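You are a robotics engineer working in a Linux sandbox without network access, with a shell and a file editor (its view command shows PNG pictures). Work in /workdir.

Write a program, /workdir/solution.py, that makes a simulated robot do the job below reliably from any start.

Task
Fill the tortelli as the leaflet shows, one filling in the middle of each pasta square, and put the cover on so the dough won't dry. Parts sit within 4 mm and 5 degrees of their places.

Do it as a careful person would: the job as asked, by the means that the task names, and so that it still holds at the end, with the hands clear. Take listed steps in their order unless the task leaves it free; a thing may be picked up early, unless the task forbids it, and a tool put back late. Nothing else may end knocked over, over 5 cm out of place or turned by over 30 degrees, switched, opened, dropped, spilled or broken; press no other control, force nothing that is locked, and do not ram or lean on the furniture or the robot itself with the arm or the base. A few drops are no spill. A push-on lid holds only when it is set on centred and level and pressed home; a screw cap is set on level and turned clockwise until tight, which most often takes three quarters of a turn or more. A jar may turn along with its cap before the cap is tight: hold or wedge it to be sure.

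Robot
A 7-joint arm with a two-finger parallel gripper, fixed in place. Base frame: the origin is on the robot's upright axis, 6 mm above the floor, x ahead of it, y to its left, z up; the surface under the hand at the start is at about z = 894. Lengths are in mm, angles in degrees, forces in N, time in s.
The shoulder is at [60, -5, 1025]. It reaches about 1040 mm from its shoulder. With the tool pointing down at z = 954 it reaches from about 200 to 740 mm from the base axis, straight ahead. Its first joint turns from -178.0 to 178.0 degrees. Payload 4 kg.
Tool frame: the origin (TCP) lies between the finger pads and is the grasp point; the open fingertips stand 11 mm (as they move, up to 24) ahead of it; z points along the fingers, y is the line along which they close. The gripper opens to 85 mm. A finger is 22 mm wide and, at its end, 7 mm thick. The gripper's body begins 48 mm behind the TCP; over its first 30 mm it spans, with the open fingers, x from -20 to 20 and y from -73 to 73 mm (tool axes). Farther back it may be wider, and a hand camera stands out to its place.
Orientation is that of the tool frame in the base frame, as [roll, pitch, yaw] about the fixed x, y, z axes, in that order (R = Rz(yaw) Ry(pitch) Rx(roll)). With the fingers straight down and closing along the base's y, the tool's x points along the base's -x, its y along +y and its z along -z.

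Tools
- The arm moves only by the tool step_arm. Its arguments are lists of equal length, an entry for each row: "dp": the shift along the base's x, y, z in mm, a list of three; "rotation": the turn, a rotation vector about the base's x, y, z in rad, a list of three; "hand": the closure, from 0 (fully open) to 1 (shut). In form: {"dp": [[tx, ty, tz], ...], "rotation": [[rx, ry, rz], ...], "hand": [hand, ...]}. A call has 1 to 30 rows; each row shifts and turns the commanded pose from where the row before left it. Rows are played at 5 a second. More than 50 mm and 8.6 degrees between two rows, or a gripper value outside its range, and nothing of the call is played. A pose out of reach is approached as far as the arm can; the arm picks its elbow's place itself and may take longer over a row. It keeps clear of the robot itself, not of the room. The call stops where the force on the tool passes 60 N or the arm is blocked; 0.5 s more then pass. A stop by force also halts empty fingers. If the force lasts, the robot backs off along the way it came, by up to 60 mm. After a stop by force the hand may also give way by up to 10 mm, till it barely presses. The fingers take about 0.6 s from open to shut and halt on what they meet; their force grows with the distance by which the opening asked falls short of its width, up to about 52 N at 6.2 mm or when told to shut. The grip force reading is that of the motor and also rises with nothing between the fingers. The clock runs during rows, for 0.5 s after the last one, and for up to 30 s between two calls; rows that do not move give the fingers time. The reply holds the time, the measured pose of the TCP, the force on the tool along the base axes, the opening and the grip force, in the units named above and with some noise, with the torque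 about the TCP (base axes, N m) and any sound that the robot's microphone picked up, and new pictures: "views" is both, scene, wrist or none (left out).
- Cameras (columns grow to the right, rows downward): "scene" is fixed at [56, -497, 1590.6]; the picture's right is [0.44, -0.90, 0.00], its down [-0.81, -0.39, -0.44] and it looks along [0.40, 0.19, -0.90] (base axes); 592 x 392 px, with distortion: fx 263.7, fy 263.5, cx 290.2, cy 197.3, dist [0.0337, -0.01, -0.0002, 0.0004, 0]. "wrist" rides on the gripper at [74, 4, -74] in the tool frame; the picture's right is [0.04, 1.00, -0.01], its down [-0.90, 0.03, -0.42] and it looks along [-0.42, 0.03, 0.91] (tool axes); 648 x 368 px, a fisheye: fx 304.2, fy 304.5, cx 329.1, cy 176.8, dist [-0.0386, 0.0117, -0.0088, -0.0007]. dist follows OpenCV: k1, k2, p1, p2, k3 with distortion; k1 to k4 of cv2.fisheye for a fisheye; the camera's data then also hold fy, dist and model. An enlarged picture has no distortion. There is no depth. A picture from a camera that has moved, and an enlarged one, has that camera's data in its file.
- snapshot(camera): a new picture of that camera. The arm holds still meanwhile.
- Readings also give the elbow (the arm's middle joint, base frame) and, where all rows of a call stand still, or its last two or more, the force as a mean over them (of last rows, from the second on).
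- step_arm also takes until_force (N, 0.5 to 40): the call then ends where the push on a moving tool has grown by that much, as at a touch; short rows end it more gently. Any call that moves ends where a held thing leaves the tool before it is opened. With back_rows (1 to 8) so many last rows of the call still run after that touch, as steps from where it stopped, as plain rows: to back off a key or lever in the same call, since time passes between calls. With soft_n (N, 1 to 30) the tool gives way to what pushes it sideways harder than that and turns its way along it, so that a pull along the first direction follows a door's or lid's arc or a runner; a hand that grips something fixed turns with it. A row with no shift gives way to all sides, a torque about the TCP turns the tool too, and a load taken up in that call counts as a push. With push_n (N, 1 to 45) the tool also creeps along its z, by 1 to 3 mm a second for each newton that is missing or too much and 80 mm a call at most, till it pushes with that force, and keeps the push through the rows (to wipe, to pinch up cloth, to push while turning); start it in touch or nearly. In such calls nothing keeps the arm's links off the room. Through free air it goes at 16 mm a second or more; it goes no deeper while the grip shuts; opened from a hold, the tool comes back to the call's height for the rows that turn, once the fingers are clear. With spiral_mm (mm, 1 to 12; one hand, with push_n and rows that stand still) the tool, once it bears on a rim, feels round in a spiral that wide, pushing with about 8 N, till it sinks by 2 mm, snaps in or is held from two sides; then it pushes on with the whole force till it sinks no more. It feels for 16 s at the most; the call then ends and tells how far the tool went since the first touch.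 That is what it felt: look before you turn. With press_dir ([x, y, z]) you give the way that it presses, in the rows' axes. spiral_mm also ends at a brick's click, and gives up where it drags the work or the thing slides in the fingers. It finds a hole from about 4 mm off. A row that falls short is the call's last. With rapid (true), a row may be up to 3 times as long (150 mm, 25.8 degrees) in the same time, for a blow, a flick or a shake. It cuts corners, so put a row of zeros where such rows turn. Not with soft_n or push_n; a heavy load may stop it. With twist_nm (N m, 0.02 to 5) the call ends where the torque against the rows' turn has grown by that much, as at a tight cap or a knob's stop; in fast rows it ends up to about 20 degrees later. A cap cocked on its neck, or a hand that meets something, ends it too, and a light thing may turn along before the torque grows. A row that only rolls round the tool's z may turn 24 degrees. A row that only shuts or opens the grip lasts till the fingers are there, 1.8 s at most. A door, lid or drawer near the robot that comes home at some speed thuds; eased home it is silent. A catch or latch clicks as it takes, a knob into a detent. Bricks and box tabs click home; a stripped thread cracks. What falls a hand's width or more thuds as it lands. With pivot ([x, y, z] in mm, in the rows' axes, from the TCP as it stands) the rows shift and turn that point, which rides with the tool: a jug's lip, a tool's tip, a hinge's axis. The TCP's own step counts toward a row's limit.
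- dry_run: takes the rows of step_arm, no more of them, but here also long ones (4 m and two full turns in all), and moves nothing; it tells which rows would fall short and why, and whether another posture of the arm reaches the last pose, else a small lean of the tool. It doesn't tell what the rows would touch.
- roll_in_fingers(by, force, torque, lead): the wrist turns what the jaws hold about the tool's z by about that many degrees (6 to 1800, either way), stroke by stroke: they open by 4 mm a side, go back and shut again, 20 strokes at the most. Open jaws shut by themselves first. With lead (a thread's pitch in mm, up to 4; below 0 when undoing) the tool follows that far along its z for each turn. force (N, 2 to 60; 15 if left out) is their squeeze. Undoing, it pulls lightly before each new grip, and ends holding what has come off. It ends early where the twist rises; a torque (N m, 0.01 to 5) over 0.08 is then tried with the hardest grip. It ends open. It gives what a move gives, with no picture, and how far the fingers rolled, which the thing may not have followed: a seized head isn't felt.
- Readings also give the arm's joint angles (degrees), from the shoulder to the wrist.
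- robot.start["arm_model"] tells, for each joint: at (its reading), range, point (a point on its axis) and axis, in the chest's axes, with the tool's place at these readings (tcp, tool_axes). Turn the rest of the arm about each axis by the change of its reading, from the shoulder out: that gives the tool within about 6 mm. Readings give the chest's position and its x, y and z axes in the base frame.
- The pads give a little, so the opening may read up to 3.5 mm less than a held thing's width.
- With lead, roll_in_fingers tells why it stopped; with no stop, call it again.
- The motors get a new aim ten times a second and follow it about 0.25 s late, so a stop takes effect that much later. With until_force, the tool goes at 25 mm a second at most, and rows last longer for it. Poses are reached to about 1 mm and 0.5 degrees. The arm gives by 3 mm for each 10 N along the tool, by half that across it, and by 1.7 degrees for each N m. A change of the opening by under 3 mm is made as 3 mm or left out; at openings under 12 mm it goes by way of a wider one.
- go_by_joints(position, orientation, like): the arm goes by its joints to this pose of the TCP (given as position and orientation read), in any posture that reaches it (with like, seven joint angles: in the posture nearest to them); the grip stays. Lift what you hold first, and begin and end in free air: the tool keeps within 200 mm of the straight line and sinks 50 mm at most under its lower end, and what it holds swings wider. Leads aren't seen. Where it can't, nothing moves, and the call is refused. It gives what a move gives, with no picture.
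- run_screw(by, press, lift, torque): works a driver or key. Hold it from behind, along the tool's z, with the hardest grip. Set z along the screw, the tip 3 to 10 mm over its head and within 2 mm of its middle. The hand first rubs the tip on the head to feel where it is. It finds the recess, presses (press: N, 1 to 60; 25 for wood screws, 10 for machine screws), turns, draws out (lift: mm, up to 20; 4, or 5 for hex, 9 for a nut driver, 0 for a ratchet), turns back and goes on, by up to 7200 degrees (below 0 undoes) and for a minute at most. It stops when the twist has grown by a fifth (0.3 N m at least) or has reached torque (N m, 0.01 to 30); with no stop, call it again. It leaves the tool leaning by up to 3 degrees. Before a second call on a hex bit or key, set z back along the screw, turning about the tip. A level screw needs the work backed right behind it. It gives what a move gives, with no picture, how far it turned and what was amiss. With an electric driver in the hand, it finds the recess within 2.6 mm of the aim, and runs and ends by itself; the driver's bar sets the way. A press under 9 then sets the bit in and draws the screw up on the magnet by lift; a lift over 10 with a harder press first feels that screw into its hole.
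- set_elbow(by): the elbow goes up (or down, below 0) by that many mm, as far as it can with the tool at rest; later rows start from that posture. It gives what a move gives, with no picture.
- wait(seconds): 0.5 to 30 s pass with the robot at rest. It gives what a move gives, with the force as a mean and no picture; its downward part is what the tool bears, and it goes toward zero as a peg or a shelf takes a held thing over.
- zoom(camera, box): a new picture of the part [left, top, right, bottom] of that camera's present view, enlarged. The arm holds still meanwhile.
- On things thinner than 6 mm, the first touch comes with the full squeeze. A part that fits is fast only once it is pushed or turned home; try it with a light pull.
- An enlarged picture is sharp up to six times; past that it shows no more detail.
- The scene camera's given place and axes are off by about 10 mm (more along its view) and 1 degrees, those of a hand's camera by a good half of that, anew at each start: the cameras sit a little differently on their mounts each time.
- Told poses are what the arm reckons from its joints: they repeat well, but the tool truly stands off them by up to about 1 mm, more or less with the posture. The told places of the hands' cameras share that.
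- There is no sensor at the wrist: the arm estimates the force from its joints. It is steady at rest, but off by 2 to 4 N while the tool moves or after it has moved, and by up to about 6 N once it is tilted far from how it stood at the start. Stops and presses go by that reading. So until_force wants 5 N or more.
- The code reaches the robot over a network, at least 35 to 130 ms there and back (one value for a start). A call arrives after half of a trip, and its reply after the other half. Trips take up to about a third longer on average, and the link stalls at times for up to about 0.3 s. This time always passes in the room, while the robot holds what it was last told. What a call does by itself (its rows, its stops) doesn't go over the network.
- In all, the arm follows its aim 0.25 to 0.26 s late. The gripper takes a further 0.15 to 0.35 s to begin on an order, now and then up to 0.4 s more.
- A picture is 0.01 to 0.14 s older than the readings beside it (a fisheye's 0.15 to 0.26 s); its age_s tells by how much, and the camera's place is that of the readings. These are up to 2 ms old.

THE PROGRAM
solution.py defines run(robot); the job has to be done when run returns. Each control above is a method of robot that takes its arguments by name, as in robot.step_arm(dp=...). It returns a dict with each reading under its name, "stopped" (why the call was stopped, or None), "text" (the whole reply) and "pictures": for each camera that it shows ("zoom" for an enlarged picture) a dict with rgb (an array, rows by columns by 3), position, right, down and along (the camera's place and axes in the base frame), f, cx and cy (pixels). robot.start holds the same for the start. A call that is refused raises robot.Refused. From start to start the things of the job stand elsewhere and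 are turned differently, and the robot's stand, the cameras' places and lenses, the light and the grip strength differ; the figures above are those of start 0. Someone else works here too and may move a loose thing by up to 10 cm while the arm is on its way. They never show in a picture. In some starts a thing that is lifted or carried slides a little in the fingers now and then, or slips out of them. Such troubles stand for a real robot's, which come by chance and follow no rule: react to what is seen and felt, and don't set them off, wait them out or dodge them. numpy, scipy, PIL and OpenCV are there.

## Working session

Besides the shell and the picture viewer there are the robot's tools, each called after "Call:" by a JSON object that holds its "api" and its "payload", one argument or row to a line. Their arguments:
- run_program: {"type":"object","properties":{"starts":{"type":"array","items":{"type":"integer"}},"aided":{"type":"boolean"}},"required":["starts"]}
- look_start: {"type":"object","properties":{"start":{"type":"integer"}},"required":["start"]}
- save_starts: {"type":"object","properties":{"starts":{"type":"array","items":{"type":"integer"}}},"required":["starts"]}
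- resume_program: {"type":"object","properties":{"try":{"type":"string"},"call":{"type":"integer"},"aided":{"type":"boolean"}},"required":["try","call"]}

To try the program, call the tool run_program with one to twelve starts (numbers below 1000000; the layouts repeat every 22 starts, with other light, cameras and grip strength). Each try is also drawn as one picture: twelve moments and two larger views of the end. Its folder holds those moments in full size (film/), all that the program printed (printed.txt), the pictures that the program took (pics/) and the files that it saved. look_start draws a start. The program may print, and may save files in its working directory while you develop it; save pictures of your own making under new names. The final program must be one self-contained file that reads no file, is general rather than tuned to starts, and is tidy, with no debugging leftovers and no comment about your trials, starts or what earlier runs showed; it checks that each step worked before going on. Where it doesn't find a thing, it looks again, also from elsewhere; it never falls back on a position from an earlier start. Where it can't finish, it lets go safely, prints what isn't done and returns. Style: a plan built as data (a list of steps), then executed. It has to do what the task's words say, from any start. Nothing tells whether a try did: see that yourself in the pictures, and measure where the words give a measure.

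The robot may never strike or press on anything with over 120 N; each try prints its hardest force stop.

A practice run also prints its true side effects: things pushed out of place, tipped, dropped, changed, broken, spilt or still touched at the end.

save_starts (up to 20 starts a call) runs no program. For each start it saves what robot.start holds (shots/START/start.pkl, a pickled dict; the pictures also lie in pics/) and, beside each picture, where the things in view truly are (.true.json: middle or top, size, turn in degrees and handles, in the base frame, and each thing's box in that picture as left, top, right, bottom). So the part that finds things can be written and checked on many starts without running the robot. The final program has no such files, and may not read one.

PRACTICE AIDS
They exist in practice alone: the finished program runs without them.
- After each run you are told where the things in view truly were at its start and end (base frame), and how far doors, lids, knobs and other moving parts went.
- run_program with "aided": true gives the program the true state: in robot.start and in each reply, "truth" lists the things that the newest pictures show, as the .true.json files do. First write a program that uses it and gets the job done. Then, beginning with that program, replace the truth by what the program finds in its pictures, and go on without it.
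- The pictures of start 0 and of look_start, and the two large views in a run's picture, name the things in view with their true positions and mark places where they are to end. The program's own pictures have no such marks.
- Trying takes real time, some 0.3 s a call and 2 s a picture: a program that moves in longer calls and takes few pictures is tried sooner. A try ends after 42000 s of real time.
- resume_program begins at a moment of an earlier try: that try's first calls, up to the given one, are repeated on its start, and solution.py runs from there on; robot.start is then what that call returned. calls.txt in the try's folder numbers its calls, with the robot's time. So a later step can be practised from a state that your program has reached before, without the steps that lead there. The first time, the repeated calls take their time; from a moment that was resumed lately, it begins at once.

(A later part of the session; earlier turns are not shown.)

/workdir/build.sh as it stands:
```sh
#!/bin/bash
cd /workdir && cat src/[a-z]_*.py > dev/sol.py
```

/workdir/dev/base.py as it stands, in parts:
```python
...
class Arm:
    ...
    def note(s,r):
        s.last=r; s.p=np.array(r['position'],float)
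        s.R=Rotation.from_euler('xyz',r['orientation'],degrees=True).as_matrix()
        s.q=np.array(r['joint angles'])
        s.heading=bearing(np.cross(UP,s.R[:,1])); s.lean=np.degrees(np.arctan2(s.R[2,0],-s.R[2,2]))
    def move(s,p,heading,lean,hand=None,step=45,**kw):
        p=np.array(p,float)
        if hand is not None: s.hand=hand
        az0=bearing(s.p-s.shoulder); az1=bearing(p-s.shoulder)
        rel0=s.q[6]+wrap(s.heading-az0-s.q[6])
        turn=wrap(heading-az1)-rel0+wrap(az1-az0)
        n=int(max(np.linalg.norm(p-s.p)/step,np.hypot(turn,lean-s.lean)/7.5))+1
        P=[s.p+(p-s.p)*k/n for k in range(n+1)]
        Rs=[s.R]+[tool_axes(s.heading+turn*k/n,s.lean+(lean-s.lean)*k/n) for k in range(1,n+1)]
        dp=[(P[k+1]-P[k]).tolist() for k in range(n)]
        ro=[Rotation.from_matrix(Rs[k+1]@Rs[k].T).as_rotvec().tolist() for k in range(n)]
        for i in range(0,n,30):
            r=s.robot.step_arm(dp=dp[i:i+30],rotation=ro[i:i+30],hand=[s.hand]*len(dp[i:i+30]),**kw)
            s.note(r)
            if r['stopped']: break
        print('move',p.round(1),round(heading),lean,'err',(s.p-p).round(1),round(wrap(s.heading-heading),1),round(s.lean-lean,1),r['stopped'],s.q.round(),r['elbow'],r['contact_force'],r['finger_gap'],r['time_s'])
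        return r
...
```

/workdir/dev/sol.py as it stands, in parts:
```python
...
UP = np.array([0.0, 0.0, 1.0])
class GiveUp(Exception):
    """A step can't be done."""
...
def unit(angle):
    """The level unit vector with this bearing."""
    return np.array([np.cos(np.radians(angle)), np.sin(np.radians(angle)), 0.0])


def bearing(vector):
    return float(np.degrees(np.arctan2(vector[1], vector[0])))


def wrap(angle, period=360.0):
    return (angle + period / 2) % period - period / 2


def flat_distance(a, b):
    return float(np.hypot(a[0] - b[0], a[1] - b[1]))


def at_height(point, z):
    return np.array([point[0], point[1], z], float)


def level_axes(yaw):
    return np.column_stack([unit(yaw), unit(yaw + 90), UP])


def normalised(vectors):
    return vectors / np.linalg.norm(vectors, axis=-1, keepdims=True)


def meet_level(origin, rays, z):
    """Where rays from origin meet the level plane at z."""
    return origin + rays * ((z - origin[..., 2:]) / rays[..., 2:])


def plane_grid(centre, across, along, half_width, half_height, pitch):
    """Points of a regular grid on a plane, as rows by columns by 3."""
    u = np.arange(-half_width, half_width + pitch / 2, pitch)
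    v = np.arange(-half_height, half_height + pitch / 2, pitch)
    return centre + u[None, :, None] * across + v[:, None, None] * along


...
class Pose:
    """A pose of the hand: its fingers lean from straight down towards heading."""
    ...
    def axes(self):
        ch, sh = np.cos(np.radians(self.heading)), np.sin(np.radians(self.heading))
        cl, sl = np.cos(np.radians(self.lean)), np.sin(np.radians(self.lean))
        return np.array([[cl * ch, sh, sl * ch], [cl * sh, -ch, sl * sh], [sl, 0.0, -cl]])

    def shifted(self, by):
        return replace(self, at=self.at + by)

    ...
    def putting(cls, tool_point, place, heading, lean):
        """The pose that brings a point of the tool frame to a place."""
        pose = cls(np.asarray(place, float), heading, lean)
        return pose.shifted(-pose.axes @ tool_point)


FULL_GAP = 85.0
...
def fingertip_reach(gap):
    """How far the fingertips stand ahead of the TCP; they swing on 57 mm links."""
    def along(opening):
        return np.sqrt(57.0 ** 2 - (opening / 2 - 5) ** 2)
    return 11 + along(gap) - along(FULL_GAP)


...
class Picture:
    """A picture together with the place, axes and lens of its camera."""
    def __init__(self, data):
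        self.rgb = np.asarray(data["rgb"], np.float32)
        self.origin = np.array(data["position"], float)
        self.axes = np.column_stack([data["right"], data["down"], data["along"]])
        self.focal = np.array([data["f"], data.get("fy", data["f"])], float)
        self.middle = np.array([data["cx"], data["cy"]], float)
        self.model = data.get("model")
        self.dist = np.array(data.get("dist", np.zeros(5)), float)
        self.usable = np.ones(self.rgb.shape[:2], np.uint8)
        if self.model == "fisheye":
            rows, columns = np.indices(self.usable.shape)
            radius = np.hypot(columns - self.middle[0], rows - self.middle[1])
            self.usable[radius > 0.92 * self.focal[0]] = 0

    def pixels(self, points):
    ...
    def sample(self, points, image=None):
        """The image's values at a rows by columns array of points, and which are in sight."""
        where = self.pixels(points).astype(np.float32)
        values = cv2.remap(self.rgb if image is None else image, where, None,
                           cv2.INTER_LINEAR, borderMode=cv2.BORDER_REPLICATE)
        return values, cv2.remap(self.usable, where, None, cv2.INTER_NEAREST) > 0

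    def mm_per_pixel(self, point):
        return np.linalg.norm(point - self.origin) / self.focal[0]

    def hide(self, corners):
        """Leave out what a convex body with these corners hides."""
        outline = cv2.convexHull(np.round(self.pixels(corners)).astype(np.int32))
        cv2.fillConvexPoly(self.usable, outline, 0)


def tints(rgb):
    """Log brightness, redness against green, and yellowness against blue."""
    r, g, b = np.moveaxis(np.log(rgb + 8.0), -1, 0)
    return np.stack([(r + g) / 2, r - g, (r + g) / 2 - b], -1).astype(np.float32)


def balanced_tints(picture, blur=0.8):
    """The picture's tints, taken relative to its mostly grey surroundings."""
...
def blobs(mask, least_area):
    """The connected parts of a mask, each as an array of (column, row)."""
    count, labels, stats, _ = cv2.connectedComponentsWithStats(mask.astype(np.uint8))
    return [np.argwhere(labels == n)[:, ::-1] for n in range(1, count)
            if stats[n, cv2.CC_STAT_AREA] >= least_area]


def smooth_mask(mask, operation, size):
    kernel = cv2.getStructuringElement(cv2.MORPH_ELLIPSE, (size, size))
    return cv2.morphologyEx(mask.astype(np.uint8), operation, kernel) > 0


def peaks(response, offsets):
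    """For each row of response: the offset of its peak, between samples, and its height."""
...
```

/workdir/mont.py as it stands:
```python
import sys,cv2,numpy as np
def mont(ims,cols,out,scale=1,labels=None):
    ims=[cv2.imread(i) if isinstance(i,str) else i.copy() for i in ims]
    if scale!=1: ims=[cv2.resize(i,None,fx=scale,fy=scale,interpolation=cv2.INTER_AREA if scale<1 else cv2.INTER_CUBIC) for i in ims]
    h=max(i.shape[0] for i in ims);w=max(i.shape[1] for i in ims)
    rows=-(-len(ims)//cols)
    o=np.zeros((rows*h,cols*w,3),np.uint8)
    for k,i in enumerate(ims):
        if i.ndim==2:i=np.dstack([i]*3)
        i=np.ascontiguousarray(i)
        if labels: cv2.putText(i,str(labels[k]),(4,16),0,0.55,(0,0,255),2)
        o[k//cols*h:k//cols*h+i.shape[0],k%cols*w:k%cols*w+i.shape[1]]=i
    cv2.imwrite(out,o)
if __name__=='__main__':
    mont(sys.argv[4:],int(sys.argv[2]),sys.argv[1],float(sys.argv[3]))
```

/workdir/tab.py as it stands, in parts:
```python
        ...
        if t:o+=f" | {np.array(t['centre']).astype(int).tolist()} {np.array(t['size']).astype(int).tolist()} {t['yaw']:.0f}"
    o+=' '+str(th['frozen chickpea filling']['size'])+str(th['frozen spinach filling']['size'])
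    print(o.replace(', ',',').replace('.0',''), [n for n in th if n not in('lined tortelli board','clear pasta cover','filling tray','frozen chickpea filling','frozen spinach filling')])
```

View /workdir/view/a.png

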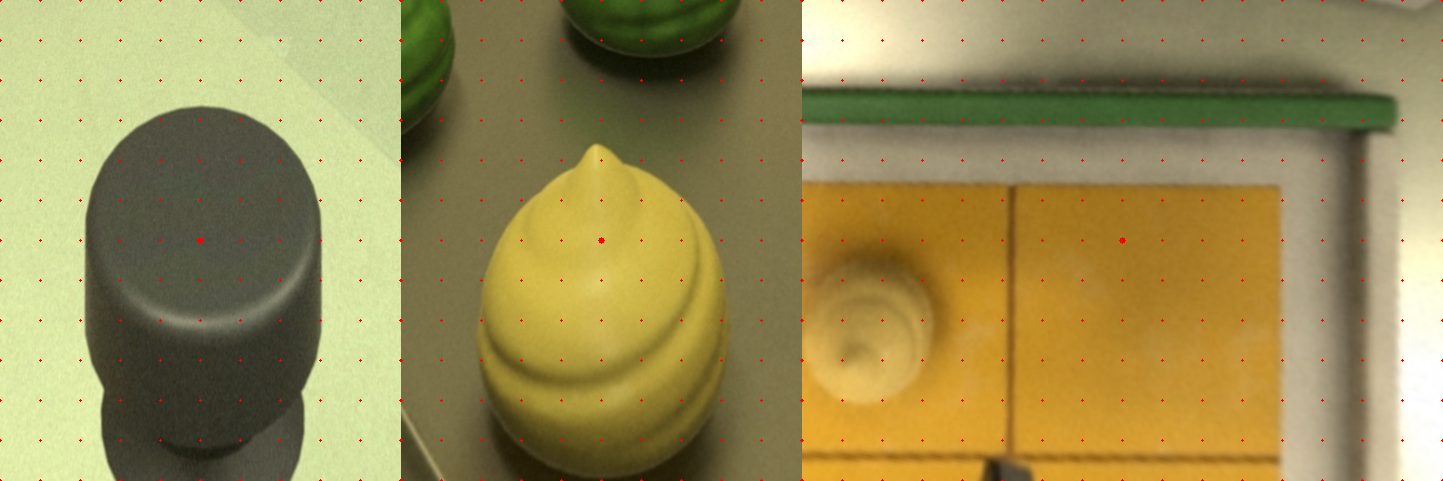

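```bash
cd /workdir && cat > src/c_board.py <<'E'
# ----------------------------------------------------------------- the board

# The set's parts keep their proportions; these are their sizes at scale 1.
SQUARE = 67.5
BOARD_HALF = np.array([195.0, 91.5])
RIM_WIDTH, RIM_TOP, LINER_TOP, PASTA_TOP = 7.0, 14.6, 6.3, 7.3
SCALE_RANGE = (0.75, 1.2)


@dataclass
class Board:
    """centre lies on the pasta; the green edge is on the left when facing along yaw."""
    centre: np.ndarray
    yaw: float
    scale: float

    @property
    def table(self):
        return self.centre[2] - PASTA_TOP * self.scale

    def to_base(self, points):
        return self.centre + self.scale * np.asarray(points, float) @ level_axes(self.yaw).T

    def to_own(self, points):
        return (np.asarray(points, float) - self.centre) @ level_axes(self.yaw) / self.scale

    def square(self, edge, number):
        """The middle of a pasta square, 1 to 5, in the row along the green or ochre edge."""
        side = 0.5 if edge == "green" else -0.5
        return self.to_base([(number - 3) * SQUARE, side * SQUARE, 0])

    def covers(self, point, margin=0.0):
        return bool(np.all(np.abs(self.to_own(point)[:2]) < BOARD_HALF + margin))


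def pasta_mask(values):
    return (values[..., 2] > 0.6) & (values[..., 1] > 0.03) & (values[..., 1] < 0.6)


def spot_board(picture, z):
    """The board's rough pose from the outline of its pasta, supposed at height z."""
    pitch = 3.0
    points = plane_grid(np.array([450.0, 0.0, z]), unit(0), unit(90), 600, 900, pitch)
    image = balanced_tints(picture)
    values, seen = picture.sample(points, image)
    mask = smooth_mask(pasta_mask(values) & seen, cv2.MORPH_CLOSE, 3)
    best = None
    for blob in blobs(smooth_mask(mask, cv2.MORPH_OPEN, 9), 2000):
        corners = cv2.boxPoints(cv2.minAreaRect(points[blob[:, 1], blob[:, 0], :2]
                                                .astype(np.float32)))
        short, long = sorted([corners[1] - corners[0], corners[2] - corners[1]],
                             key=np.linalg.norm)
        length, width = np.linalg.norm(long), np.linalg.norm(short)
        scale, fill = length / (5 * SQUARE), len(blob) * pitch ** 2 / (length * width)
        if (SCALE_RANGE[0] < scale < SCALE_RANGE[1] and 2.0 < length / width < 2.9
                and fill > (best[0] if best else 0.55)):
            best = fill, Board(at_height(corners.mean(0), z), bearing(long), scale)
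    return best and best[1]


def green_edge_evidence(picture, board):
    """Above 0 where the board's left rim is greener than its right one."""
    along = np.linspace(-0.9, 0.9, 60) * BOARD_HALF[0]
    rims = [[[x, side * (BOARD_HALF[1] - RIM_WIDTH / 2), RIM_TOP - PASTA_TOP] for x in along]
            for side in (1, -1)]
    colours, seen = picture.sample(board.to_base(rims))
    if seen.sum(1).min() < 10:
        return 0.0
    left, right = (np.median(row[ok, 1]) for row, ok in zip(tints(colours), seen))
    return float(right - left)


def grid_marks():
    """Points on the cuts and the outline of the pasta: place, normal, is it outline."""
    marks = []
    spread = np.linspace(0.12, 0.88, 7)
    for line, cell, t in itertools.product(np.arange(-2.5, 3), (-1, 0), spread):
        marks.append((line, cell + t, 0, np.sign(line), 0, 0, abs(line) > 2))
    for line, cell, t in itertools.product((-1, 0, 1), np.arange(-2.5, 2), spread):
        marks.append((cell + t, line, 0, 0, line or 1, 0, line != 0))
    marks = np.array(marks, float)
    return marks[:, :3] * SQUARE, marks[:, 3:6], marks[:, 6] > 0


GRID_PLACES, GRID_NORMALS, GRID_IS_OUTLINE = grid_marks()


def trace_grid(picture, board, search):
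    """Find the grid marks near where board has them: which, their rays, how many in sight."""
    step = max(0.2, picture.mm_per_pixel(board.centre) / 3)
    offsets = np.arange(-search - 6 * step, search + 6.5 * step, step)
    across = GRID_PLACES[:, None] + offsets[None, :, None] * GRID_NORMALS[:, None]
    along = np.cross(GRID_NORMALS, UP)[:, None]
    strips = [picture.sample(board.to_base(across + s * along)) for s in (-3, -1.5, 0, 1.5, 3)]
    colours = np.mean([strip[0] for strip in strips], 0)
    seen = np.all([strip[1] for strip in strips], (0, 2))
    values = tints(colours)
    cut = gaussian_filter1d(values[..., 0], 3, axis=1, order=2, mode="nearest") * 9
    whiteness = (colours[..., 2] - colours[..., 0]) / (colours[..., 0].mean(1, keepdims=True) + 8)
    outline = gaussian_filter1d(whiteness, 3, axis=1, order=1, mode="nearest") * 3
    found, strength = peaks(np.where(GRID_IS_OUTLINE[:, None], outline, cut), offsets)
    yellow = values[:, :4, 2].mean(1) > 0.55
    which = np.flatnonzero(seen & yellow & (strength > np.where(GRID_IS_OUTLINE, 0.05, 0.015)))
    points = board.to_base(GRID_PLACES[which] + found[which, None] * GRID_NORMALS[which])
    return which, normalised(points - picture.origin), int(seen.sum())


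def grid_misses(board, which, origin, rays):
    """By how much the rays miss their grid lines."""
    points = board.to_own(meet_level(origin, rays, board.centre[2]))
    return ((points - GRID_PLACES[which]) * GRID_NORMALS[which]).sum(1)


def fit_board(picture, board, searches=(10, 3), fit_scale=False):
    """The board's exact pose near the given one, or None if its grid isn't there."""
    def varied(x):
        return Board(board.centre + [x[0], x[1], 0], board.yaw + x[2],
                     board.scale * (1 + fit_scale * x[3] / 100))

    for search in searches:
        which, rays, in_sight = trace_grid(picture, board, search)
        if len(which) < 25:
            return None
        fit = least_squares(lambda x: np.append(
            grid_misses(varied(x), which, picture.origin, rays), 0.01 * x),
            np.zeros(4), loss="soft_l1", f_scale=0.3)
        board = varied(fit.x)
    slack = 1.5 if fit_scale else 0.8
    agree = which[np.abs(fit.fun[:-4]) < slack]
    both_ways = np.abs(GRID_NORMALS[agree, :2]).sum(0).min() >= 8
    points = plane_grid(np.zeros(3), unit(0), unit(90), 2.35 * SQUARE, 0.85 * SQUARE, 6)
    colours, seen = picture.sample(board.to_base(points))
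    bare = (tints(colours)[..., 2] < 0.45) & (colours[..., 0] > 70) & seen
    fits = len(agree) > 0.5 * in_sight and both_ways and bare.sum() < 0.08 * seen.sum()
    return board if fits else None


def find_board(picture, z, scale=None):
    """The board anywhere in the picture, or None."""
    board = spot_board(picture, z)
    if board:
        board = fit_board(picture, replace(board, scale=scale or board.scale),
                          (16, 6, 3), fit_scale=scale is None)
    if board and green_edge_evidence(picture, board) < 0:
        board.yaw = wrap(board.yaw + 180)
    return board


def calibrate(sightings, board):
    """Adjust the hand camera's mount and the board to pictures from several poses.

    A sighting is a picture with the grid marks and rays found in it. Returns the
    camera's shift and turn in its own axes, the board, and the remaining scatter.
    """
    def unpack(x):
        turn = Rotation.from_rotvec(x[3:6], degrees=True).as_matrix()
        return x[:3], turn, Board(board.centre + x[6:9], board.yaw + x[9],
                                  board.scale * (1 + x[10] / 100))

    def misses(x):
        shift, turn, adjusted = unpack(x)
        parts = []
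        for (picture, which, rays), stray in zip(sightings, x[11:].reshape(-1, 6)):
            wobble = Rotation.from_rotvec(stray[3:], degrees=True).as_matrix()
            parts.append(grid_misses(
                adjusted, which, picture.origin + picture.axes @ shift + stray[:3],
                rays @ (wobble @ picture.axes @ turn @ picture.axes.T).T))
        return np.concatenate(parts)

    spread = np.array([5.0] * 3 + [0.6] * 3 + [100.0] * 5
                      + ([0.4] * 3 + [0.05] * 3) * len(sightings))

    def weighed(x):
        miss = misses(x) / 0.3
        return np.append(miss / (1 + miss ** 2) ** 0.4, x / spread)

    x = least_squares(weighed, np.zeros(len(spread)), x_scale=np.minimum(spread, 1)).x
    return (*unpack(x), float(np.median(np.abs(misses(x)))))


E
./build.sh; python3 - <<'E'
import sys; sys.path[:0]=['/workdir/dev','/workdir']
from sol import *
import pickle,json,time
from mont import mont
L=json.load(open('dev/layouts.json'))
for s in range(40):
    d=pickle.load(open(f'shots/{s}/start.pkl','rb')); t=L[str(s%22)][0]
    o=f'{s}:'
    for c in ('scene','wrist'):
        P=Picture(d['pictures'][c]); b=spot_board(P,901)
        o+=' -' if not b else f" {flat_distance(b.centre,t['centre']):.0f}"
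    b=find_board(P,901)
    if b:o+=f" ({flat_distance(b.centre,t['centre']):.0f} {wrap(b.yaw-t['yaw']):.1f})"
    print(o,end=' | ')
print()
ims=[]
for s in range(22,33):
    d=pickle.load(open(f'runs/007_start{s}/data.pkl','rb')); P=Picture(d['shots'][0]['pic'])
    v=balanced_tints(P); ims.append((v[:290,:,2]*300+60).clip(0,255).astype(np.uint8))
    if s==22:
        px=np.array([[192,81],[436,81],[423,238],[216,238]]); uv=np.array([[-.5,.7],[.5,.7],[.5,0],[-.5,0]])
        def fr(x):
            a=unit(x[2]); u=np.sin(np.radians(x[4]))*unit(x[2]+90)+np.cos(np.radians(x[4]))*UP
            return np.array([x[0],x[1],894]),a*x[3],u*x[3]
        def f(x):
            o,a,u=fr(x); return (P.pixels(o+uv[:,:1]*a+uv[:,1:]*u*x[5])-px).ravel()
        r=least_squares(f,[600,-460,-138,394,25,1]); print(r.x.round(2),r.fun.round(1))
        o,a,u=fr(r.x); ims.append(cv2.resize(P.sample(plane_grid(o+.35*u,a,-u,.5,.35,.001))[0][...,::-1].astype(np.uint8),None,fx=.4,fy=.4))
        n=np.cross(a,u)
        for b in blobs(v[...,2]>.25,15):
            ry=P.rays(b); X=P.origin+ry*((o-P.origin)@n/(ry@n))[:,None]-o; print(len(b),(X.mean(0)@a/(a@a)).round(3),(X.mean(0)@u/(u@u)).round(3),end=' | ')
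mont(ims,3,'view/a.png',.75)
E
```

```text
0: 19 7 (6 -1.2) | 1: 14 12 (12 0.3) | 2: 15 - | 3: 13 49 (30 0.4) | 4: 25 14 (15 -0.9) | 5: 39 9 (9 0.4) | 6: 26 4 (5 0.1) | 7: 19 6 (6 0.4) | 8: 5 10 (9 -1.3) | 9: 5 7 (7 0.5) | 10: 16 22 (22 0.2) | 11: 17 7 (7 -0.1) | 12: 7 - | 13: 4 13 (13 -0.0) | 14: 8 4 (4 -0.1) | 15: 58 19 | 16: 12 - | 17: 28 4 (4 0.1) | 18: 17 14 (7 0.1) | 19: 16 - | 20: 8 4 (5 0.6) | 21: 6 2 (2 0.2) | 22: 6 - | 23: 20 11 (10 0.2) | 24: 12 8 (9 0.5) | 25: 25 11 (11 -0.1) | 26: 9 12 (12 -0.6) | 27: 16 11 (1 -0.3) | 28: 16 9 (10 -0.4) | 29: 9 15 (15 0.2) | 30: 8 6 (6 -0.6) | 31: 15 14 (7 -0.1) | 32: 46 - | 33: 16 16 (17 -0.4) | 34: 41 15 (16 1.0) | 35: 16 35 (37 -179.3) | 36: 18 7 (7 0.6) | 37: 21 30 (3 0.2) | 38: 62 10 (7 -0.5) | 39: 50 5 (4 1.1) | 
[ 604.94 -457.62 -138.62  393.05   29.6     1.06] [ 1.   2.9  1.1 -2.8 -1.   1.3 -0.6 -1.3]
96 0.121 0.622 | 104 0.44 0.627 | 37 -0.199 0.619 | 970 -0.002 0.463 | 829 0.314 0.464 | 960 -0.323 0.454 | 317 -1.915 -0.085 | 146 -0.331 0.098 | 551 -1.739 -0.336 | 18 1.74 -0.298 | 15091 0.029 -0.586 | 934 -3.179 -0.998 | 17 0.154 -0.146 | 187 -0.909 -0.293 | 152 -1.231 -0.413 | 22 2.063 -0.628 | 78 -2.338 -0.828 | 129 -1.999 -0.852 | 190 -1.409 -0.661 | 50 -3.083 -1.42 | 56 -2.973 -1.571 | 114 -1.564 -1.068 | 539 0.483 -0.939 | 
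```

View /workdir/view/a.png

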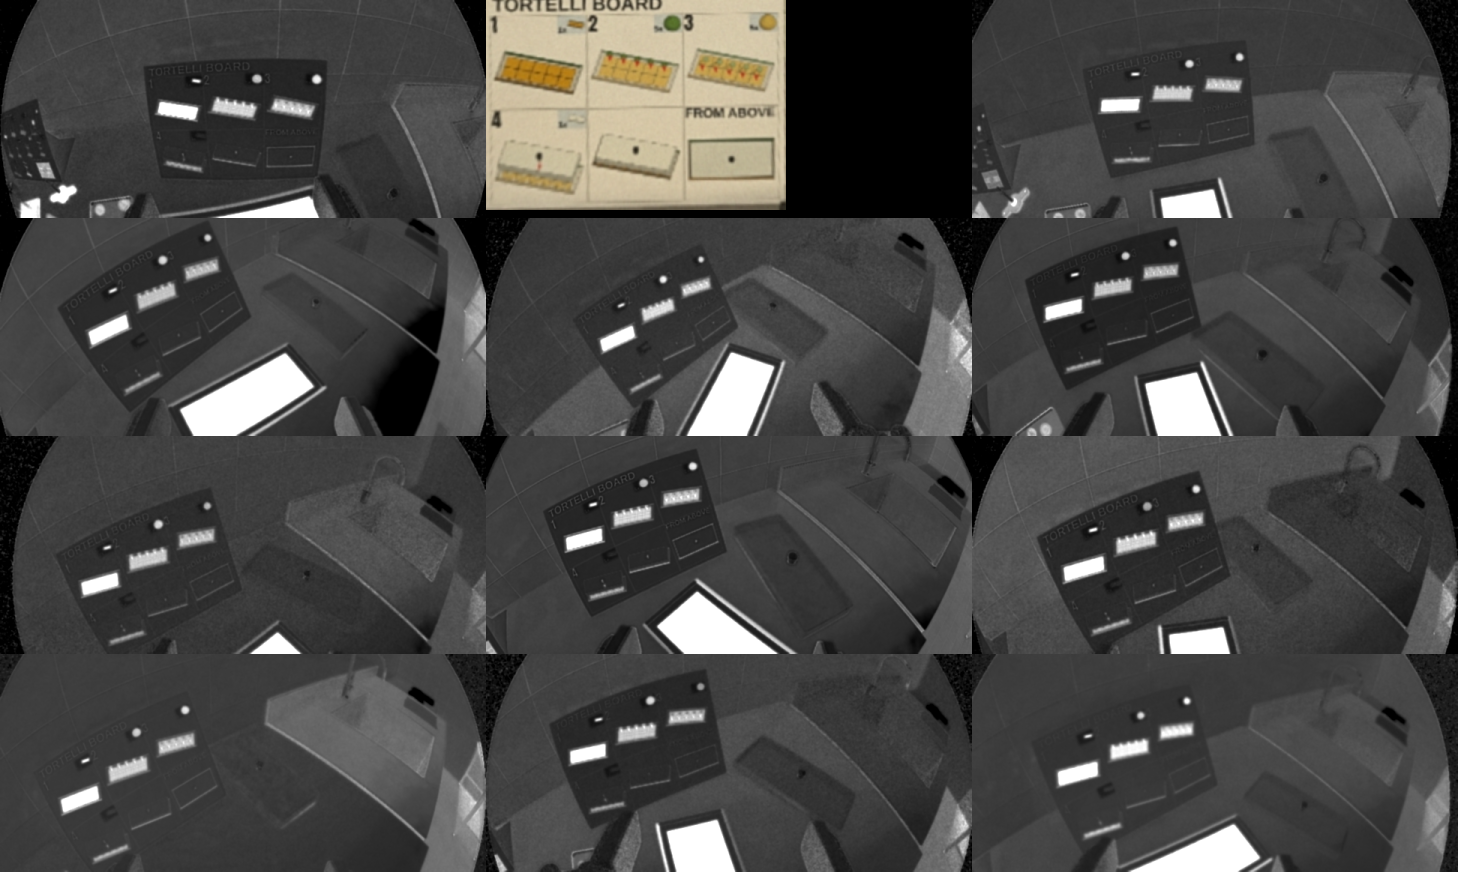

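```bash
cd /workdir && cat > src/d_leaflet.py <<'E'
# --------------------------------------------------------------- the leaflet

# Places on the sheet, in widths: to the right of its middle, and up from its foot.
SHEET_LEAN, SHEET_HEIGHT, SHEET_DEPTH = 30.0, 0.73, 0.46
PANEL_PITCH, DRAWING_HEIGHT = 0.319, 0.459
DRAWINGS = np.array([[n * PANEL_PITCH, DRAWING_HEIGHT] for n in (-1, 0, 1)])
ICONS = DRAWINGS + [0.121, 0.164]


@dataclass
class Leaflet:
    """foot is the middle of the sheet's lower edge, which runs to the right along yaw."""
    foot: np.ndarray
    yaw: float
    width: float

    @property
    def axes(self):
        """To the right, up the sheet, out of the sheet."""
        lean = np.radians(SHEET_LEAN)
        up = np.sin(lean) * unit(self.yaw + 90) + np.cos(lean) * UP
        out = np.cos(lean) * unit(self.yaw - 90) + np.sin(lean) * UP
        return np.column_stack([unit(self.yaw), up, out])

    def to_base(self, places):
        return self.foot + self.width * np.asarray(places, float)[..., :2] @ self.axes[:, :2].T

    def distance(self, points):
        """How far points are from the leaflet and its stand."""
        right, up, out = np.moveaxis((points - self.foot) @ self.axes, -1, 0)
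        beyond = [np.abs(right) - self.width / 2, up - SHEET_HEIGHT * self.width, out]
        return np.linalg.norm(np.maximum(beyond, 0), axis=0)

    def wall_distance(self, points):
        """How far points are in front of the stand's back, behind which the wall may be."""
        return SHEET_DEPTH * self.width - (points - self.foot) @ unit(self.yaw + 90)


def find_leaflet(picture, table):
    """The leaflet, known by its three coloured drawings and their icons, or None."""
    yellow = balanced_tints(picture)[..., 2]
    window = np.ones((int(picture.focal[0] / 7),) * 2, np.uint8)
    paper = cv2.morphologyEx(cv2.GaussianBlur(yellow, (0, 0), 2), cv2.MORPH_OPEN, window)
    mask = smooth_mask((yellow - paper > 0.2) & (picture.usable > 0), cv2.MORPH_CLOSE, 3)
    spots = sorted(blobs(mask, 12), key=len, reverse=True)[:60]
    if len(spots) < 5:
        return None
    middles = np.array([spot.mean(0) for spot in spots])
    rays = picture.rays(middles)
    marks = np.vstack([DRAWINGS, ICONS[1:]])
    rise = DRAWING_HEIGHT * np.cos(np.radians(SHEET_LEAN))
    best = None
    for pair in itertools.permutations(np.flatnonzero(rays[:25, 2] < -0.1), 2):
        left, right = (rays[n] / -rays[n, 2] for n in pair)
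        width_per_drop = np.linalg.norm(right - left) / (2 * PANEL_PITCH)
        drop = (picture.origin[2] - table) / (1 + rise * width_per_drop)
        leaflet = Leaflet(np.zeros(3), bearing(right - left), drop * width_per_drop)
        if not 300 < leaflet.width < 560:
            continue
        middle = picture.origin + drop * (left + right) / 2
        leaflet.foot = middle - leaflet.to_base(DRAWINGS[1])
        if (picture.origin - middle) @ leaflet.axes[:, 2] < 0:
            continue
        gaps = np.linalg.norm(picture.pixels(leaflet.to_base(marks))[:, None] - middles, axis=2)
        areas = np.array([len(spots[n]) for n in gaps.argmin(1)])
        miss = gaps.min(1).max() * picture.mm_per_pixel(middle) / leaflet.width
        if areas[:3].min() > 2 * areas[3:].max() and miss < (best[0] if best else 0.04):
            best = miss, leaflet
    return best and best[1]


def read_leaflet(picture, leaflet):
    """The leaflet's filling steps in their order, each as (kind, edge); None if unclear."""
    pitch = 0.0015

    def patch(place, half_width, half_height):
        grid = plane_grid(np.zeros(3), unit(0), unit(90), half_width, half_height, pitch)[..., :2]
        colours, seen = picture.sample(leaflet.to_base(grid + place))
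        return grid, tints(cv2.GaussianBlur(colours, (0, 0), 1)), seen.mean()

    icons = [patch(place, 0.012, 0.012) for place in ICONS[1:]]
    panels = [patch(place, 0.15, 0.115) for place in DRAWINGS]
    if min(seen for _, _, seen in icons + panels) < 0.9:
        return None
    redness = [np.median(values[..., 1]) for _, values, _ in icons]
    if abs(redness[0] - redness[1]) < 0.15:
        return None
    kinds = ["spinach", "chickpea"][::1 if redness[0] < redness[1] else -1]

    grid = panels[0][0]
    empty, *filled = (values - np.median(values, (0, 1)) for _, values, _ in panels)
    pasta, green_edge = grid[pasta_mask(empty)], grid[empty[..., 1] < -0.15]
    arrows = [grid[values[..., 1] - 0.3 * values[..., 2] > 0.2] for values in filled]
    if min(map(len, [pasta, green_edge, *arrows])) < 20:
        return None
    across = np.linalg.svd(green_edge - green_edge.mean(0), full_matrices=False)[2][1]
    across *= np.sign((green_edge.mean(0) - pasta.mean(0)) @ across)
    nearer_green = (np.median(arrows[0] @ across) - np.median(arrows[1] @ across))
    if abs(nearer_green) < 0.015:
        return None
    return list(zip(kinds, ["green", "ochre"][::1 if nearer_green > 0 else -1]))


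E
cat > src/g_arm.py <<'E'
# ------------------------------------------------------------------- the arm

# Balls that enclose the hand, its camera and the wrist: centre (tool frame) and radius.
HAND_BALLS = np.array([[0, 25, -5, 32], [0, -25, -5, 32], [0, 42, -60, 36], [0, -42, -60, 36],
                       [84, 0, -86, 42], [0, 0, -110, 55], [0, 0, -180, 80], [0, 0, -300, 65]],
                      float)


class Arm:
    """Moves the hand and knows which poses it can take."""

    def __init__(self, robot):
        self.robot = robot
        self.opening = FULL_GAP
        self.note(robot.start)
        model = robot.start["arm_model"]
        shoulder, elbow, wrist = np.array(model["point"], float)[[1, 3, 5]]
        self.shoulder = np.array(robot.start["chest position"]) + at_height(
            model["point"][0], shoulder[2])
        self.upper = np.linalg.norm(elbow - shoulder)
        self.fore = np.linalg.norm(wrist - elbow)
        self.hand = np.linalg.norm(model["tcp"] - wrist)

    def note(self, reply):
        self.axes = Rotation.from_euler("xyz", reply["orientation"], degrees=True).as_matrix()
        self.pose = Pose(np.array(reply["position"], float), bearing(self.axes[:, 1]) + 90,
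                         np.degrees(np.arctan2(self.axes[2, 0], -self.axes[2, 2])))
        self.joints = np.array(reply["joint angles"], float)
        self.gap = reply["finger_gap"]
        self.force = np.array(reply["contact_force"], float)

    def azimuth(self, point):
        return bearing(point - self.shoulder)

    def posture(self, pose):
        """The joint angles that reach a pose with the elbow up, or None."""
        axes = pose.axes
        wrist = pose.at - self.hand * axes[:, 2] - self.shoulder
        span, radius = np.linalg.norm(wrist), np.hypot(wrist[0], wrist[1])
        if not 290 < span < self.upper + self.fore - 8 or radius < 170:
            return None

        def corner(a, b, opposite):
            return np.arccos((a * a + b * b - opposite * opposite) / (2 * a * b))

        tilt = np.arctan2(radius, wrist[2]) - corner(self.upper, span, self.fore)
        fold = np.pi - corner(self.upper, self.fore, span)
        forearm = level_axes(bearing(wrist)) @ Rotation.from_euler("y", tilt + fold).as_matrix()
        hand = forearm.T @ axes * [-1, -1, 1]
        twist, roll = np.arctan2(hand[1, 2], hand[0, 2]), np.arctan2(hand[2, 1], -hand[2, 0])
        bend = np.arccos(np.clip(hand[2, 2], -1, 1))
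        return np.array([bearing(wrist), *np.degrees([tilt, 0, fold, -twist, bend, -roll])])

    def between(self, start, end, share):
        """A pose on the straight way from start to end; the camera never swings inward."""
        inner, outer = self.azimuth(start.at), self.azimuth(end.at)
        turn = wrap(end.heading - outer) - wrap(start.heading - inner) + wrap(outer - inner)
        return Pose(start.at + share * (end.at - start.at), start.heading + share * turn,
                    start.lean + share * (end.lean - start.lean))

    def rows(self, poses):
        places = np.array([self.pose.at] + [pose.at for pose in poses])
        turns = Rotation.from_matrix(np.array([self.axes] + [pose.axes for pose in poses]))
        return dict(dp=np.diff(places, axis=0).tolist(),
                    rotation=(turns[1:] * turns[:-1].inv()).as_rotvec().tolist(),
                    hand=[float(np.clip(1 - self.opening / FULL_GAP, 0, 1))] * len(poses))

    def play(self, poses, **options):
        """Go through poses, one a row. False if the arm was stopped on the way."""
        for first in range(0, len(poses), 30):
            reply = self.robot.step_arm(**self.rows(poses[first:first + 30]), **options)
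            self.note(reply)
            if reply["stopped"]:
                return False
        return True

    def move(self, goal, speed=200.0):
        """Ease to a pose in a straight line and come to rest. True if it was reached."""
        start, end = self.pose, self.between(self.pose, goal, 1)
        turn = np.hypot(end.heading - start.heading, end.lean - start.lean)
        count = int(5 * max(np.linalg.norm(end.at - start.at), 5 * turn) / speed) + 2
        paces = np.array([0.5] + [1.0] * (count - 2) + [0.5])
        poses = [self.between(start, goal, share) for share in np.cumsum(paces) / paces.sum()]
        return self.play(poses + [goal]) and self.is_at(goal)

    def is_at(self, goal):
        return (np.linalg.norm(self.pose.at - goal.at) < 5
                and np.abs(self.axes - goal.axes).max() < 0.05)

    def feel(self, goal, speed=10.0, force=5.0):
        """Creep to a pose. True if the hand touched something before it got there."""
        start = self.pose
        count = int(5 * np.linalg.norm(goal.at - start.at) / speed) + 1
        poses = [self.between(start, goal, n / count) for n in range(1, count + 1)]
        return not self.play(poses, until_force=force)

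    def set_opening(self, opening):
        self.opening = opening
        rows = self.rows([self.pose] * 2)
        self.note(self.robot.step_arm(dp=[[0, 0, 0]] * 2, rotation=[[0, 0, 0]] * 2,
                                      hand=rows["hand"]))

    def rest(self):
        self.note(self.robot.wait(seconds=0.5))

    def swing(self, goal):
        """Go through free air to a pose, and arrive with the elbow up."""
        angles = Rotation.from_matrix(goal.axes).as_euler("xyz", degrees=True)
        try:
            self.note(self.robot.go_by_joints(position=goal.at.tolist(),
                                              orientation=angles.tolist(),
                                              like=self.posture(goal).tolist()))
        except self.robot.Refused:
            pass
        return self.is_at(goal) or self.move(goal)


class Eye:
    """The hand's camera, with the correction of its mount once that is known."""

    def __init__(self, robot, arm):
        self.robot, self.arm = robot, arm
        self.shift, self.turn = np.zeros(3), np.eye(3)
        self.mount = Picture(robot.start["pictures"]["wrist"])
        self.mount.origin = (self.mount.origin - arm.pose.at) @ arm.axes
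        self.mount.axes = arm.axes.T @ self.mount.axes

    def develop(self, data):
        """Correct a picture's camera and blank out the fingers."""
        picture = Picture(data)
        picture.origin = picture.origin + picture.axes @ self.shift
        picture.axes = picture.axes @ self.turn
        inner, tip = self.arm.gap / 2, fingertip_reach(self.arm.gap)
        pad = [(12.5, inner - 1, tip + 1.5), (12.5, inner + 10, tip + 1.5),
               (12.5, inner - 1, tip - 40), (12.5, inner + 20, tip - 40)]
        links = [(20, inner - 4, tip - 37), (20, inner + 32, tip - 37), (20, 5, -55), (20, 78, -55)]
        for part, side in itertools.product((pad, links), (1, -1)):
            corners = np.vstack([np.multiply(part, [face, side, 1]) for face in (1, -1)])
            picture.hide(self.arm.pose.at + corners @ self.arm.axes.T)
        return picture

    def look(self):
        return self.develop(self.robot.snapshot(camera="wrist")["pictures"]["wrist"])

    def zoom(self, target, size):
        """An enlarged picture of what lies within size around target."""
        box = zoom_box(self.mount, (target - self.arm.pose.at) @ self.arm.axes, size)
        return self.develop(self.robot.zoom(camera="wrist", box=box)["pictures"]["zoom"])

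    def aimed(self, target, distance, heading, lean, above_axis):
        """The pose that shows target from this distance, above the picture's middle."""
        angle = np.radians(above_axis)
        sight = self.mount.axes @ [0, -np.sin(angle), np.cos(angle)]
        return Pose.putting(self.mount.origin + distance * sight, target, heading, lean)


def zoom_box(picture, target, size):
    limit = np.array(picture.usable.shape[::-1])
    middle = np.clip(picture.pixels(target), 20, limit - 20)
    half = np.minimum(size / 2 / picture.mm_per_pixel(target), np.minimum(middle, limit - middle))
    return np.round(np.concatenate([middle - half, middle + half])).astype(int).tolist()


E
cat > src/h_bench.py <<'E'
# ------------------------------------------------ finding the way on the bench

ROUGH_TABLE = 894.0

# Where the board is seen from to calibrate: distance, heading off the radial, lean.
CALIBRATION_VIEWS = [(320, 0, 25), (300, 0, 50), (230, 75, 25), (170, 0, 15), (230, -75, 25),
                     (230, 0, 0)]


class Bench:
    """What is known of the bench, and the moves and looks that keep it up to date."""

    def __init__(self, robot):
        self.robot = robot
        self.arm = Arm(robot)
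        self.eye = Eye(robot, self.arm)
        self.board = None
        self.leaflet = None

    @property
    def table(self):
        return self.board.table if self.board else ROUGH_TABLE

    def room_around(self, pose):
        """The least distance from the hand to the leaflet and the wall."""
        if self.leaflet is None:
            return np.inf
        centres = pose.to_base(HAND_BALLS[:, :3])
        nearest = np.minimum(self.leaflet.distance(centres), self.leaflet.wall_distance(centres))
        return float((nearest - HAND_BALLS[:, 3]).min())

    def allows(self, pose, margin=15.0):
        joints = self.arm.posture(pose)
        return joints is not None and joints[5] < 110 and self.room_around(pose) > margin

    def is_easy(self, pose, margin=15.0):
        """Allowed, and well away from the postures in which the arm's joints whirl."""
        if not self.allows(pose, margin):
            return False
        joints = self.arm.posture(pose)
        return joints[1] > 4 and joints[5] > 14 and abs(joints[4]) < 75 and abs(joints[6]) < 150

    def travel(self, goal, speed=200.0):
        """Move to a pose, bending the way towards the robot where the leaflet is in it."""
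        arm, start = self.arm, self.arm.pose
        margin = min(20, self.room_around(start) - 2, self.room_around(goal) - 2)

        def is_free(route):
            return all(self.allows(arm.between(a, b, share), margin)
                       for a, b in zip([start] + route, route)
                       for share in np.linspace(0.1, 0.95, 10))

        middle = arm.between(start, goal, 0.5)
        inward = -unit(arm.azimuth(middle.at))
        routes = [[goal]] + [[middle.shifted(inward * by), goal] for by in (50, 100, 160, -50)]
        routes += [[start.shifted(inward * by), goal.shifted(inward * by), goal]
                   for by in (80, 160)]
        route = next(filter(is_free, routes), None)
        return route is not None and all(arm.move(pose, speed) for pose in route)

    def view(self, target, distance, off_radial=0, lean=25):
        """Bring the camera to the easy viewpoint that is nearest to the one asked."""
        def cost(choice):
            turn, other_lean, above_axis, farther = choice
            return (0.6 * abs(turn) + abs(other_lean - lean) + 0.7 * abs(above_axis - 8)
                    + 0.5 * farther)

        choices = itertools.product(range(-60, 61, 10), range(0, 76, 5), (0, 8, 16), (0, 50, 100))
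        heading, failures = self.arm.azimuth(target) + off_radial, 0
        for turn, other_lean, above_axis, farther in sorted(choices, key=cost):
            pose = self.eye.aimed(target, distance + farther, heading + turn, other_lean,
                                  above_axis)
            if pose.at[2] > max(target[2] + 45, self.table + 75) and self.is_easy(pose, 30):
                if self.travel(pose):
                    return
                failures += 1
                if failures == 4:
                    break
        raise GiveUp("there is no viewpoint that the arm can reach")

    def overlook(self, azimuth, lean=62):
        """Hold the camera high near the robot, where it sees much of the bench."""
        wrist = self.arm.shoulder + 200 * unit(azimuth) + 425 * UP
        pose = Pose.putting([0, 0, -self.arm.hand], wrist, azimuth, lean)
        if not self.arm.swing(pose):
            raise GiveUp("the arm can't rise to look over the bench")
        self.arm.rest()
        return self.eye.look()

    def stand_by(self):
        """Go to a pose in free air from which the work can be reached in straight lines."""
        azimuth = self.arm.azimuth(self.board.centre) if self.board else 0.0
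        return self.arm.swing(Pose(self.arm.shoulder + 500 * unit(azimuth) + 170 * UP, azimuth, 20))

    def scene(self):
        return Picture(self.robot.snapshot(camera="scene")["pictures"]["scene"])

    def spot_board(self):
        """Get the board's rough place from the fixed camera, or else by looking around."""
        z = self.table + PASTA_TOP
        pictures = itertools.chain([self.scene()], (self.overlook(azimuth, 48)
                                                    for azimuth in (0, -45, 45, -80, 80)))
        for picture in pictures:
            board = spot_board(picture, z)
            if board:
                return board
        raise GiveUp("the board is nowhere to be seen")

    def leaflet_sightings(self):
        """Look for the leaflet from one place after another, pausing wherever it shows."""
        ahead = self.arm.azimuth(self.board.centre)
        for turn, lean in ((0, 62), (20, 62), (-20, 62), (0, 72), (45, 62), (-45, 62)):
            leaflet = find_leaflet(self.overlook(ahead + turn, lean), self.table)
            if leaflet:
                self.leaflet = leaflet
                yield leaflet

    def read_leaflet(self):
        for leaflet in self.leaflet_sightings():
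            picture = self.eye.zoom(leaflet.to_base([0, 0.5]), 1.15 * leaflet.width)
            steps = read_leaflet(picture, find_leaflet(picture, self.table) or leaflet)
            if steps:
                return steps
        raise GiveUp("the leaflet can't be read")

    def calibrate(self):
        """Measure the board, the bench's height and the camera's mount together."""
        for _ in range(3):
            sightings, board = [], self.board
            for distance, off_radial, lean in CALIBRATION_VIEWS:
                self.view(board.centre, distance, off_radial, lean)
                picture = self.eye.look()
                seen = (sightings and fit_board(picture, board, (22, 8, 3), fit_scale=True)
                        or find_board(picture, board.centre[2]))
                if not seen:
                    continue
                if not sightings:
                    board = seen
                sightings.append((picture, *trace_grid(picture, seen, 4)[:2]))
                if len(sightings) > 1:
                    shift, turn, board, scatter = calibrate(sightings, board)
            if len(sightings) >= 5 and scatter < 0.3:
                self.eye.shift, self.eye.turn = shift, turn
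                self.board = board
                print('CAL', shift.round(1), Rotation.from_matrix(turn).as_rotvec(degrees=True).round(2), board, scatter, [len(s[1]) for s in sightings])
                return
            self.board = self.spot_board()
        raise GiveUp("the board can't be measured")


E
cat > dev/hook.py <<'E'
"""Development recorder: wraps the robot, logs calls and keeps replies."""
import pickle,numpy as np,io,contextlib,traceback,sys
class Spy:
    def __init__(s,robot):
        s._r=robot; s.start=robot.start; s.Refused=robot.Refused; s.calls=[]; s.tag=''; s.log=open('log.txt','w')
    def __getattr__(s,name):
        def call(**kw):
            st=[f.name for f in traceback.extract_stack() if f.filename.endswith('sol.py') and not f.name.startswith('<')]
            try: r=getattr(s._r,name)(**kw)
            except s.Refused as e: print('REFUSED',name,str(e)[:200],file=s.log); raise
            s.calls.append(dict(name=name,kw=kw,reply=r,stack=st,tag=s.tag))
            o=f"{len(s.calls)} {'/'.join(st[-4:])}"
            if 'position' in r: o+=f" t{r['time_s']} p{r['position']} q{np.round(r['joint angles']).astype(int).tolist()} F{r['contact_force']} g{r['finger_gap']} {(r['stopped'] or '')[:70]}"+''.join(f' {k}:{v}' for k,v in r.items() if 'sound' in k or 'heard' in k)
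            elif name=='dry_run': o+=' '+r['text'][:300]
            print(o.replace(', ',','),file=s.log,flush=True)
            return r
        return call
def record(robot,fn):
    spy=Spy(robot); out=sys.stdout
    try:
        with contextlib.redirect_stdout(spy.log): fn(spy)
    except Exception as e:
        traceback.print_exc(file=spy.log); print('EXC',repr(e)[:150])
    finally:
        spy.log.close(); pickle.dump(dict(start=robot.start,calls=spy.calls,notes=spy.__dict__.get('notes')),open('data.pkl','wb'))
E
./build.sh; cat > solution.py <<'E'
import sys; sys.path.insert(0,'/workdir/dev')
from sol import *
import hook,json
def run(robot): hook.record(robot,go)
def go(robot):
    b=Bench(robot); b.board=b.spot_board(); robot.tag='leaf'
    steps=b.read_leaflet(); print('STEPS',steps,b.leaflet); robot.tag='cal'
    b.stand_by(); b.calibrate()
    robot.notes=dict(shift=b.eye.shift,turn=b.eye.turn,board=vars(b.board),leaflet=vars(b.leaflet),steps=steps)
    T=min(json.load(open('/workdir/dev/layouts.json')).values(),key=lambda l:np.linalg.norm(np.subtract(l[0]['centre'],robot.start['truth'][0]['centre'])))
    get=lambda n:[t for t in T if n in t['name']]
    c=get('cover')[0]; F=np.mean([t['centre'] for t in get('frozen')],0)
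    robot.tag='tray'; b.view(F,290); b.eye.look(); b.eye.zoom(F,330)
    b.arm.set_opening(42); robot.tag='near'
    for n,l in(('chickpea',20),('spinach',0)):
        f=np.array(get(n)[0]['centre']); b.view(f,190,0,l); b.eye.look()
    b.arm.set_opening(85); b.view(b.board.centre,320); robot.tag='cover'
    K=at_height(c['centre'],c['foot_top_z'][1])
    b.view(K,330,0,50); b.eye.look(); b.eye.zoom(K,420)
    b.view(K,240,0,30); b.eye.look(); b.eye.zoom(K,380)
E
```

```text
(no output)
```

Call:
{"api": "run_program", "payload": {
  "starts": [33,26],
  "aided": true
}}

```text
start 33: the program ran to its end; ended at 54 s after 38 calls; force stops 0; side effects: none; picture: runs/008_start33/film.png
truly, at the start (base frame, mm): lined tortelli board middle [531.0, -344.0, 904.0], turned 142.0 degrees; frozen chickpea filling middle [652.0, -34.0, 912.0], turned 82.0 degrees; frozen chickpea filling middle [433.0, 29.0, 912.0], turned -3.0 degrees; frozen chickpea filling middle [511.0, -47.0, 912.0], turned 97.0 degrees; frozen chickpea filling middle [555.0, -15.0, 912.0], turned 107.0 degrees; frozen chickpea filling middle [654.0, 12.0, 912.0], turned -13.0 degrees; frozen spinach filling middle [611.0, 19.0, 912.0], turned 86.0 degrees; frozen spinach filling middle [537.0, 30.0, 912.0], turned -45.0 degrees; frozen spinach filling middle [488.0, 29.0, 912.0], turned 139.0 degrees; frozen spinach filling middle [605.0, -40.0, 912.0], turned -54.0 degrees; frozen spinach filling middle [433.0, -41.0, 912.0], turned -81.0 degrees; clear pasta cover middle [709.0, -644.0, 930.0], turned 14.0 degrees; filling tray middle [551.0, 0.0, 903.0], turned -85.0 degrees; black top knob middle [530.0, 129.0, 910.0], turned -73.0 degrees; thumb nut middle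 [503.0, 202.0, 905.0], turned -80.0 degrees; wooden cross handle middle [597.0, 237.0, 904.0], turned -86.0 degrees
truly, at the end (base frame, mm): lined tortelli board middle [531.0, -344.0, 904.0], turned 142.0 degrees; frozen chickpea filling middle [652.0, -34.0, 912.0], turned 82.0 degrees; frozen chickpea filling middle [433.0, 29.0, 912.0], turned -3.0 degrees; frozen chickpea filling middle [511.0, -47.0, 912.0], turned 97.0 degrees; frozen chickpea filling middle [555.0, -15.0, 912.0], turned 107.0 degrees; frozen chickpea filling middle [654.0, 12.0, 912.0], turned -13.0 degrees; frozen spinach filling middle [611.0, 19.0, 912.0], turned 86.0 degrees; frozen spinach filling middle [537.0, 30.0, 912.0], turned -45.0 degrees; frozen spinach filling middle [488.0, 29.0, 912.0], turned 139.0 degrees; frozen spinach filling middle [605.0, -40.0, 912.0], turned -54.0 degrees; frozen spinach filling middle [433.0, -41.0, 912.0], turned -81.0 degrees; clear pasta cover middle [709.0, -644.0, 930.0], turned 14.0 degrees; tortelli leaflet middle [893.0, -274.0, 1031.0], turned -83.0 degrees

start 26: the program ran to its end; ended at 2 s after 3 calls; force stops 0; side effects: none; picture: runs/008_start26/film.png
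truly, at the start (base frame, mm): lined tortelli board middle [507.0, -418.0, 912.0], turned -22.0 degrees; frozen chickpea filling middle [630.0, -45.0, 920.0], turned 143.0 degrees; frozen chickpea filling middle [565.0, -153.0, 920.0], turned -72.0 degrees; frozen chickpea filling middle [729.0, -126.0, 920.0], turned 48.0 degrees; frozen chickpea filling middle [679.0, -50.0, 920.0], turned 85.0 degrees; frozen chickpea filling middle [627.0, -115.0, 920.0], turned 66.0 degrees; frozen spinach filling middle [529.0, -122.0, 920.0], turned -147.0 degrees; frozen spinach filling middle [563.0, -89.0, 920.0], turned 68.0 degrees; frozen spinach filling middle [677.0, -128.0, 920.0], turned -129.0 degrees; frozen spinach filling middle [743.0, -78.0, 920.0], turned -143.0 degrees; frozen spinach filling middle [508.0, -82.0, 920.0], turned 7.0 degrees; clear pasta cover middle [553.0, -686.0, 939.0], turned 2.0 degrees; black top knob middle [553.0, 15.0, 917.0], turned -149.0 degrees; filling tray middle [631.0, -101.0, 910.0], turned -87.0 degrees; thumb nut middle [579.0, 158.0, 912.0], turned -145.0 degrees; wooden cross handle middle [638.0, 93.0, 913.0], turned -135.0 degrees
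truly, at the end (base frame, mm): lined tortelli board middle [507.0, -418.0, 912.0], turned -22.0 degrees; frozen chickpea filling middle [630.0, -45.0, 920.0], turned 143.0 degrees; frozen chickpea filling middle [565.0, -153.0, 920.0], turned -72.0 degrees; frozen chickpea filling middle [729.0, -126.0, 920.0], turned 48.0 degrees; frozen chickpea filling middle [679.0, -50.0, 920.0], turned 85.0 degrees; frozen chickpea filling middle [627.0, -115.0, 920.0], turned 66.0 degrees; frozen spinach filling middle [529.0, -122.0, 920.0], turned -147.0 degrees; frozen spinach filling middle [563.0, -89.0, 920.0], turned 68.0 degrees; frozen spinach filling middle [677.0, -128.0, 920.0], turned -129.0 degrees; frozen spinach filling middle [743.0, -78.0, 920.0], turned -143.0 degrees; frozen spinach filling middle [508.0, -82.0, 920.0], turned 7.0 degrees; clear pasta cover middle [553.0, -686.0, 939.0], turned 2.0 degrees; black top knob middle [553.0, 15.0, 917.0], turned -149.0 degrees; filling tray middle [631.0, -101.0, 910.0], turned -87.0 degrees; thumb nut middle [579.0, 158.0, 912.0], turned -145.0 degrees; wooden cross handle middle [638.0, 93.0, 913.0], turned -135.0 degrees
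EXC GiveUp("the arm can't rise to look over the bench")
```

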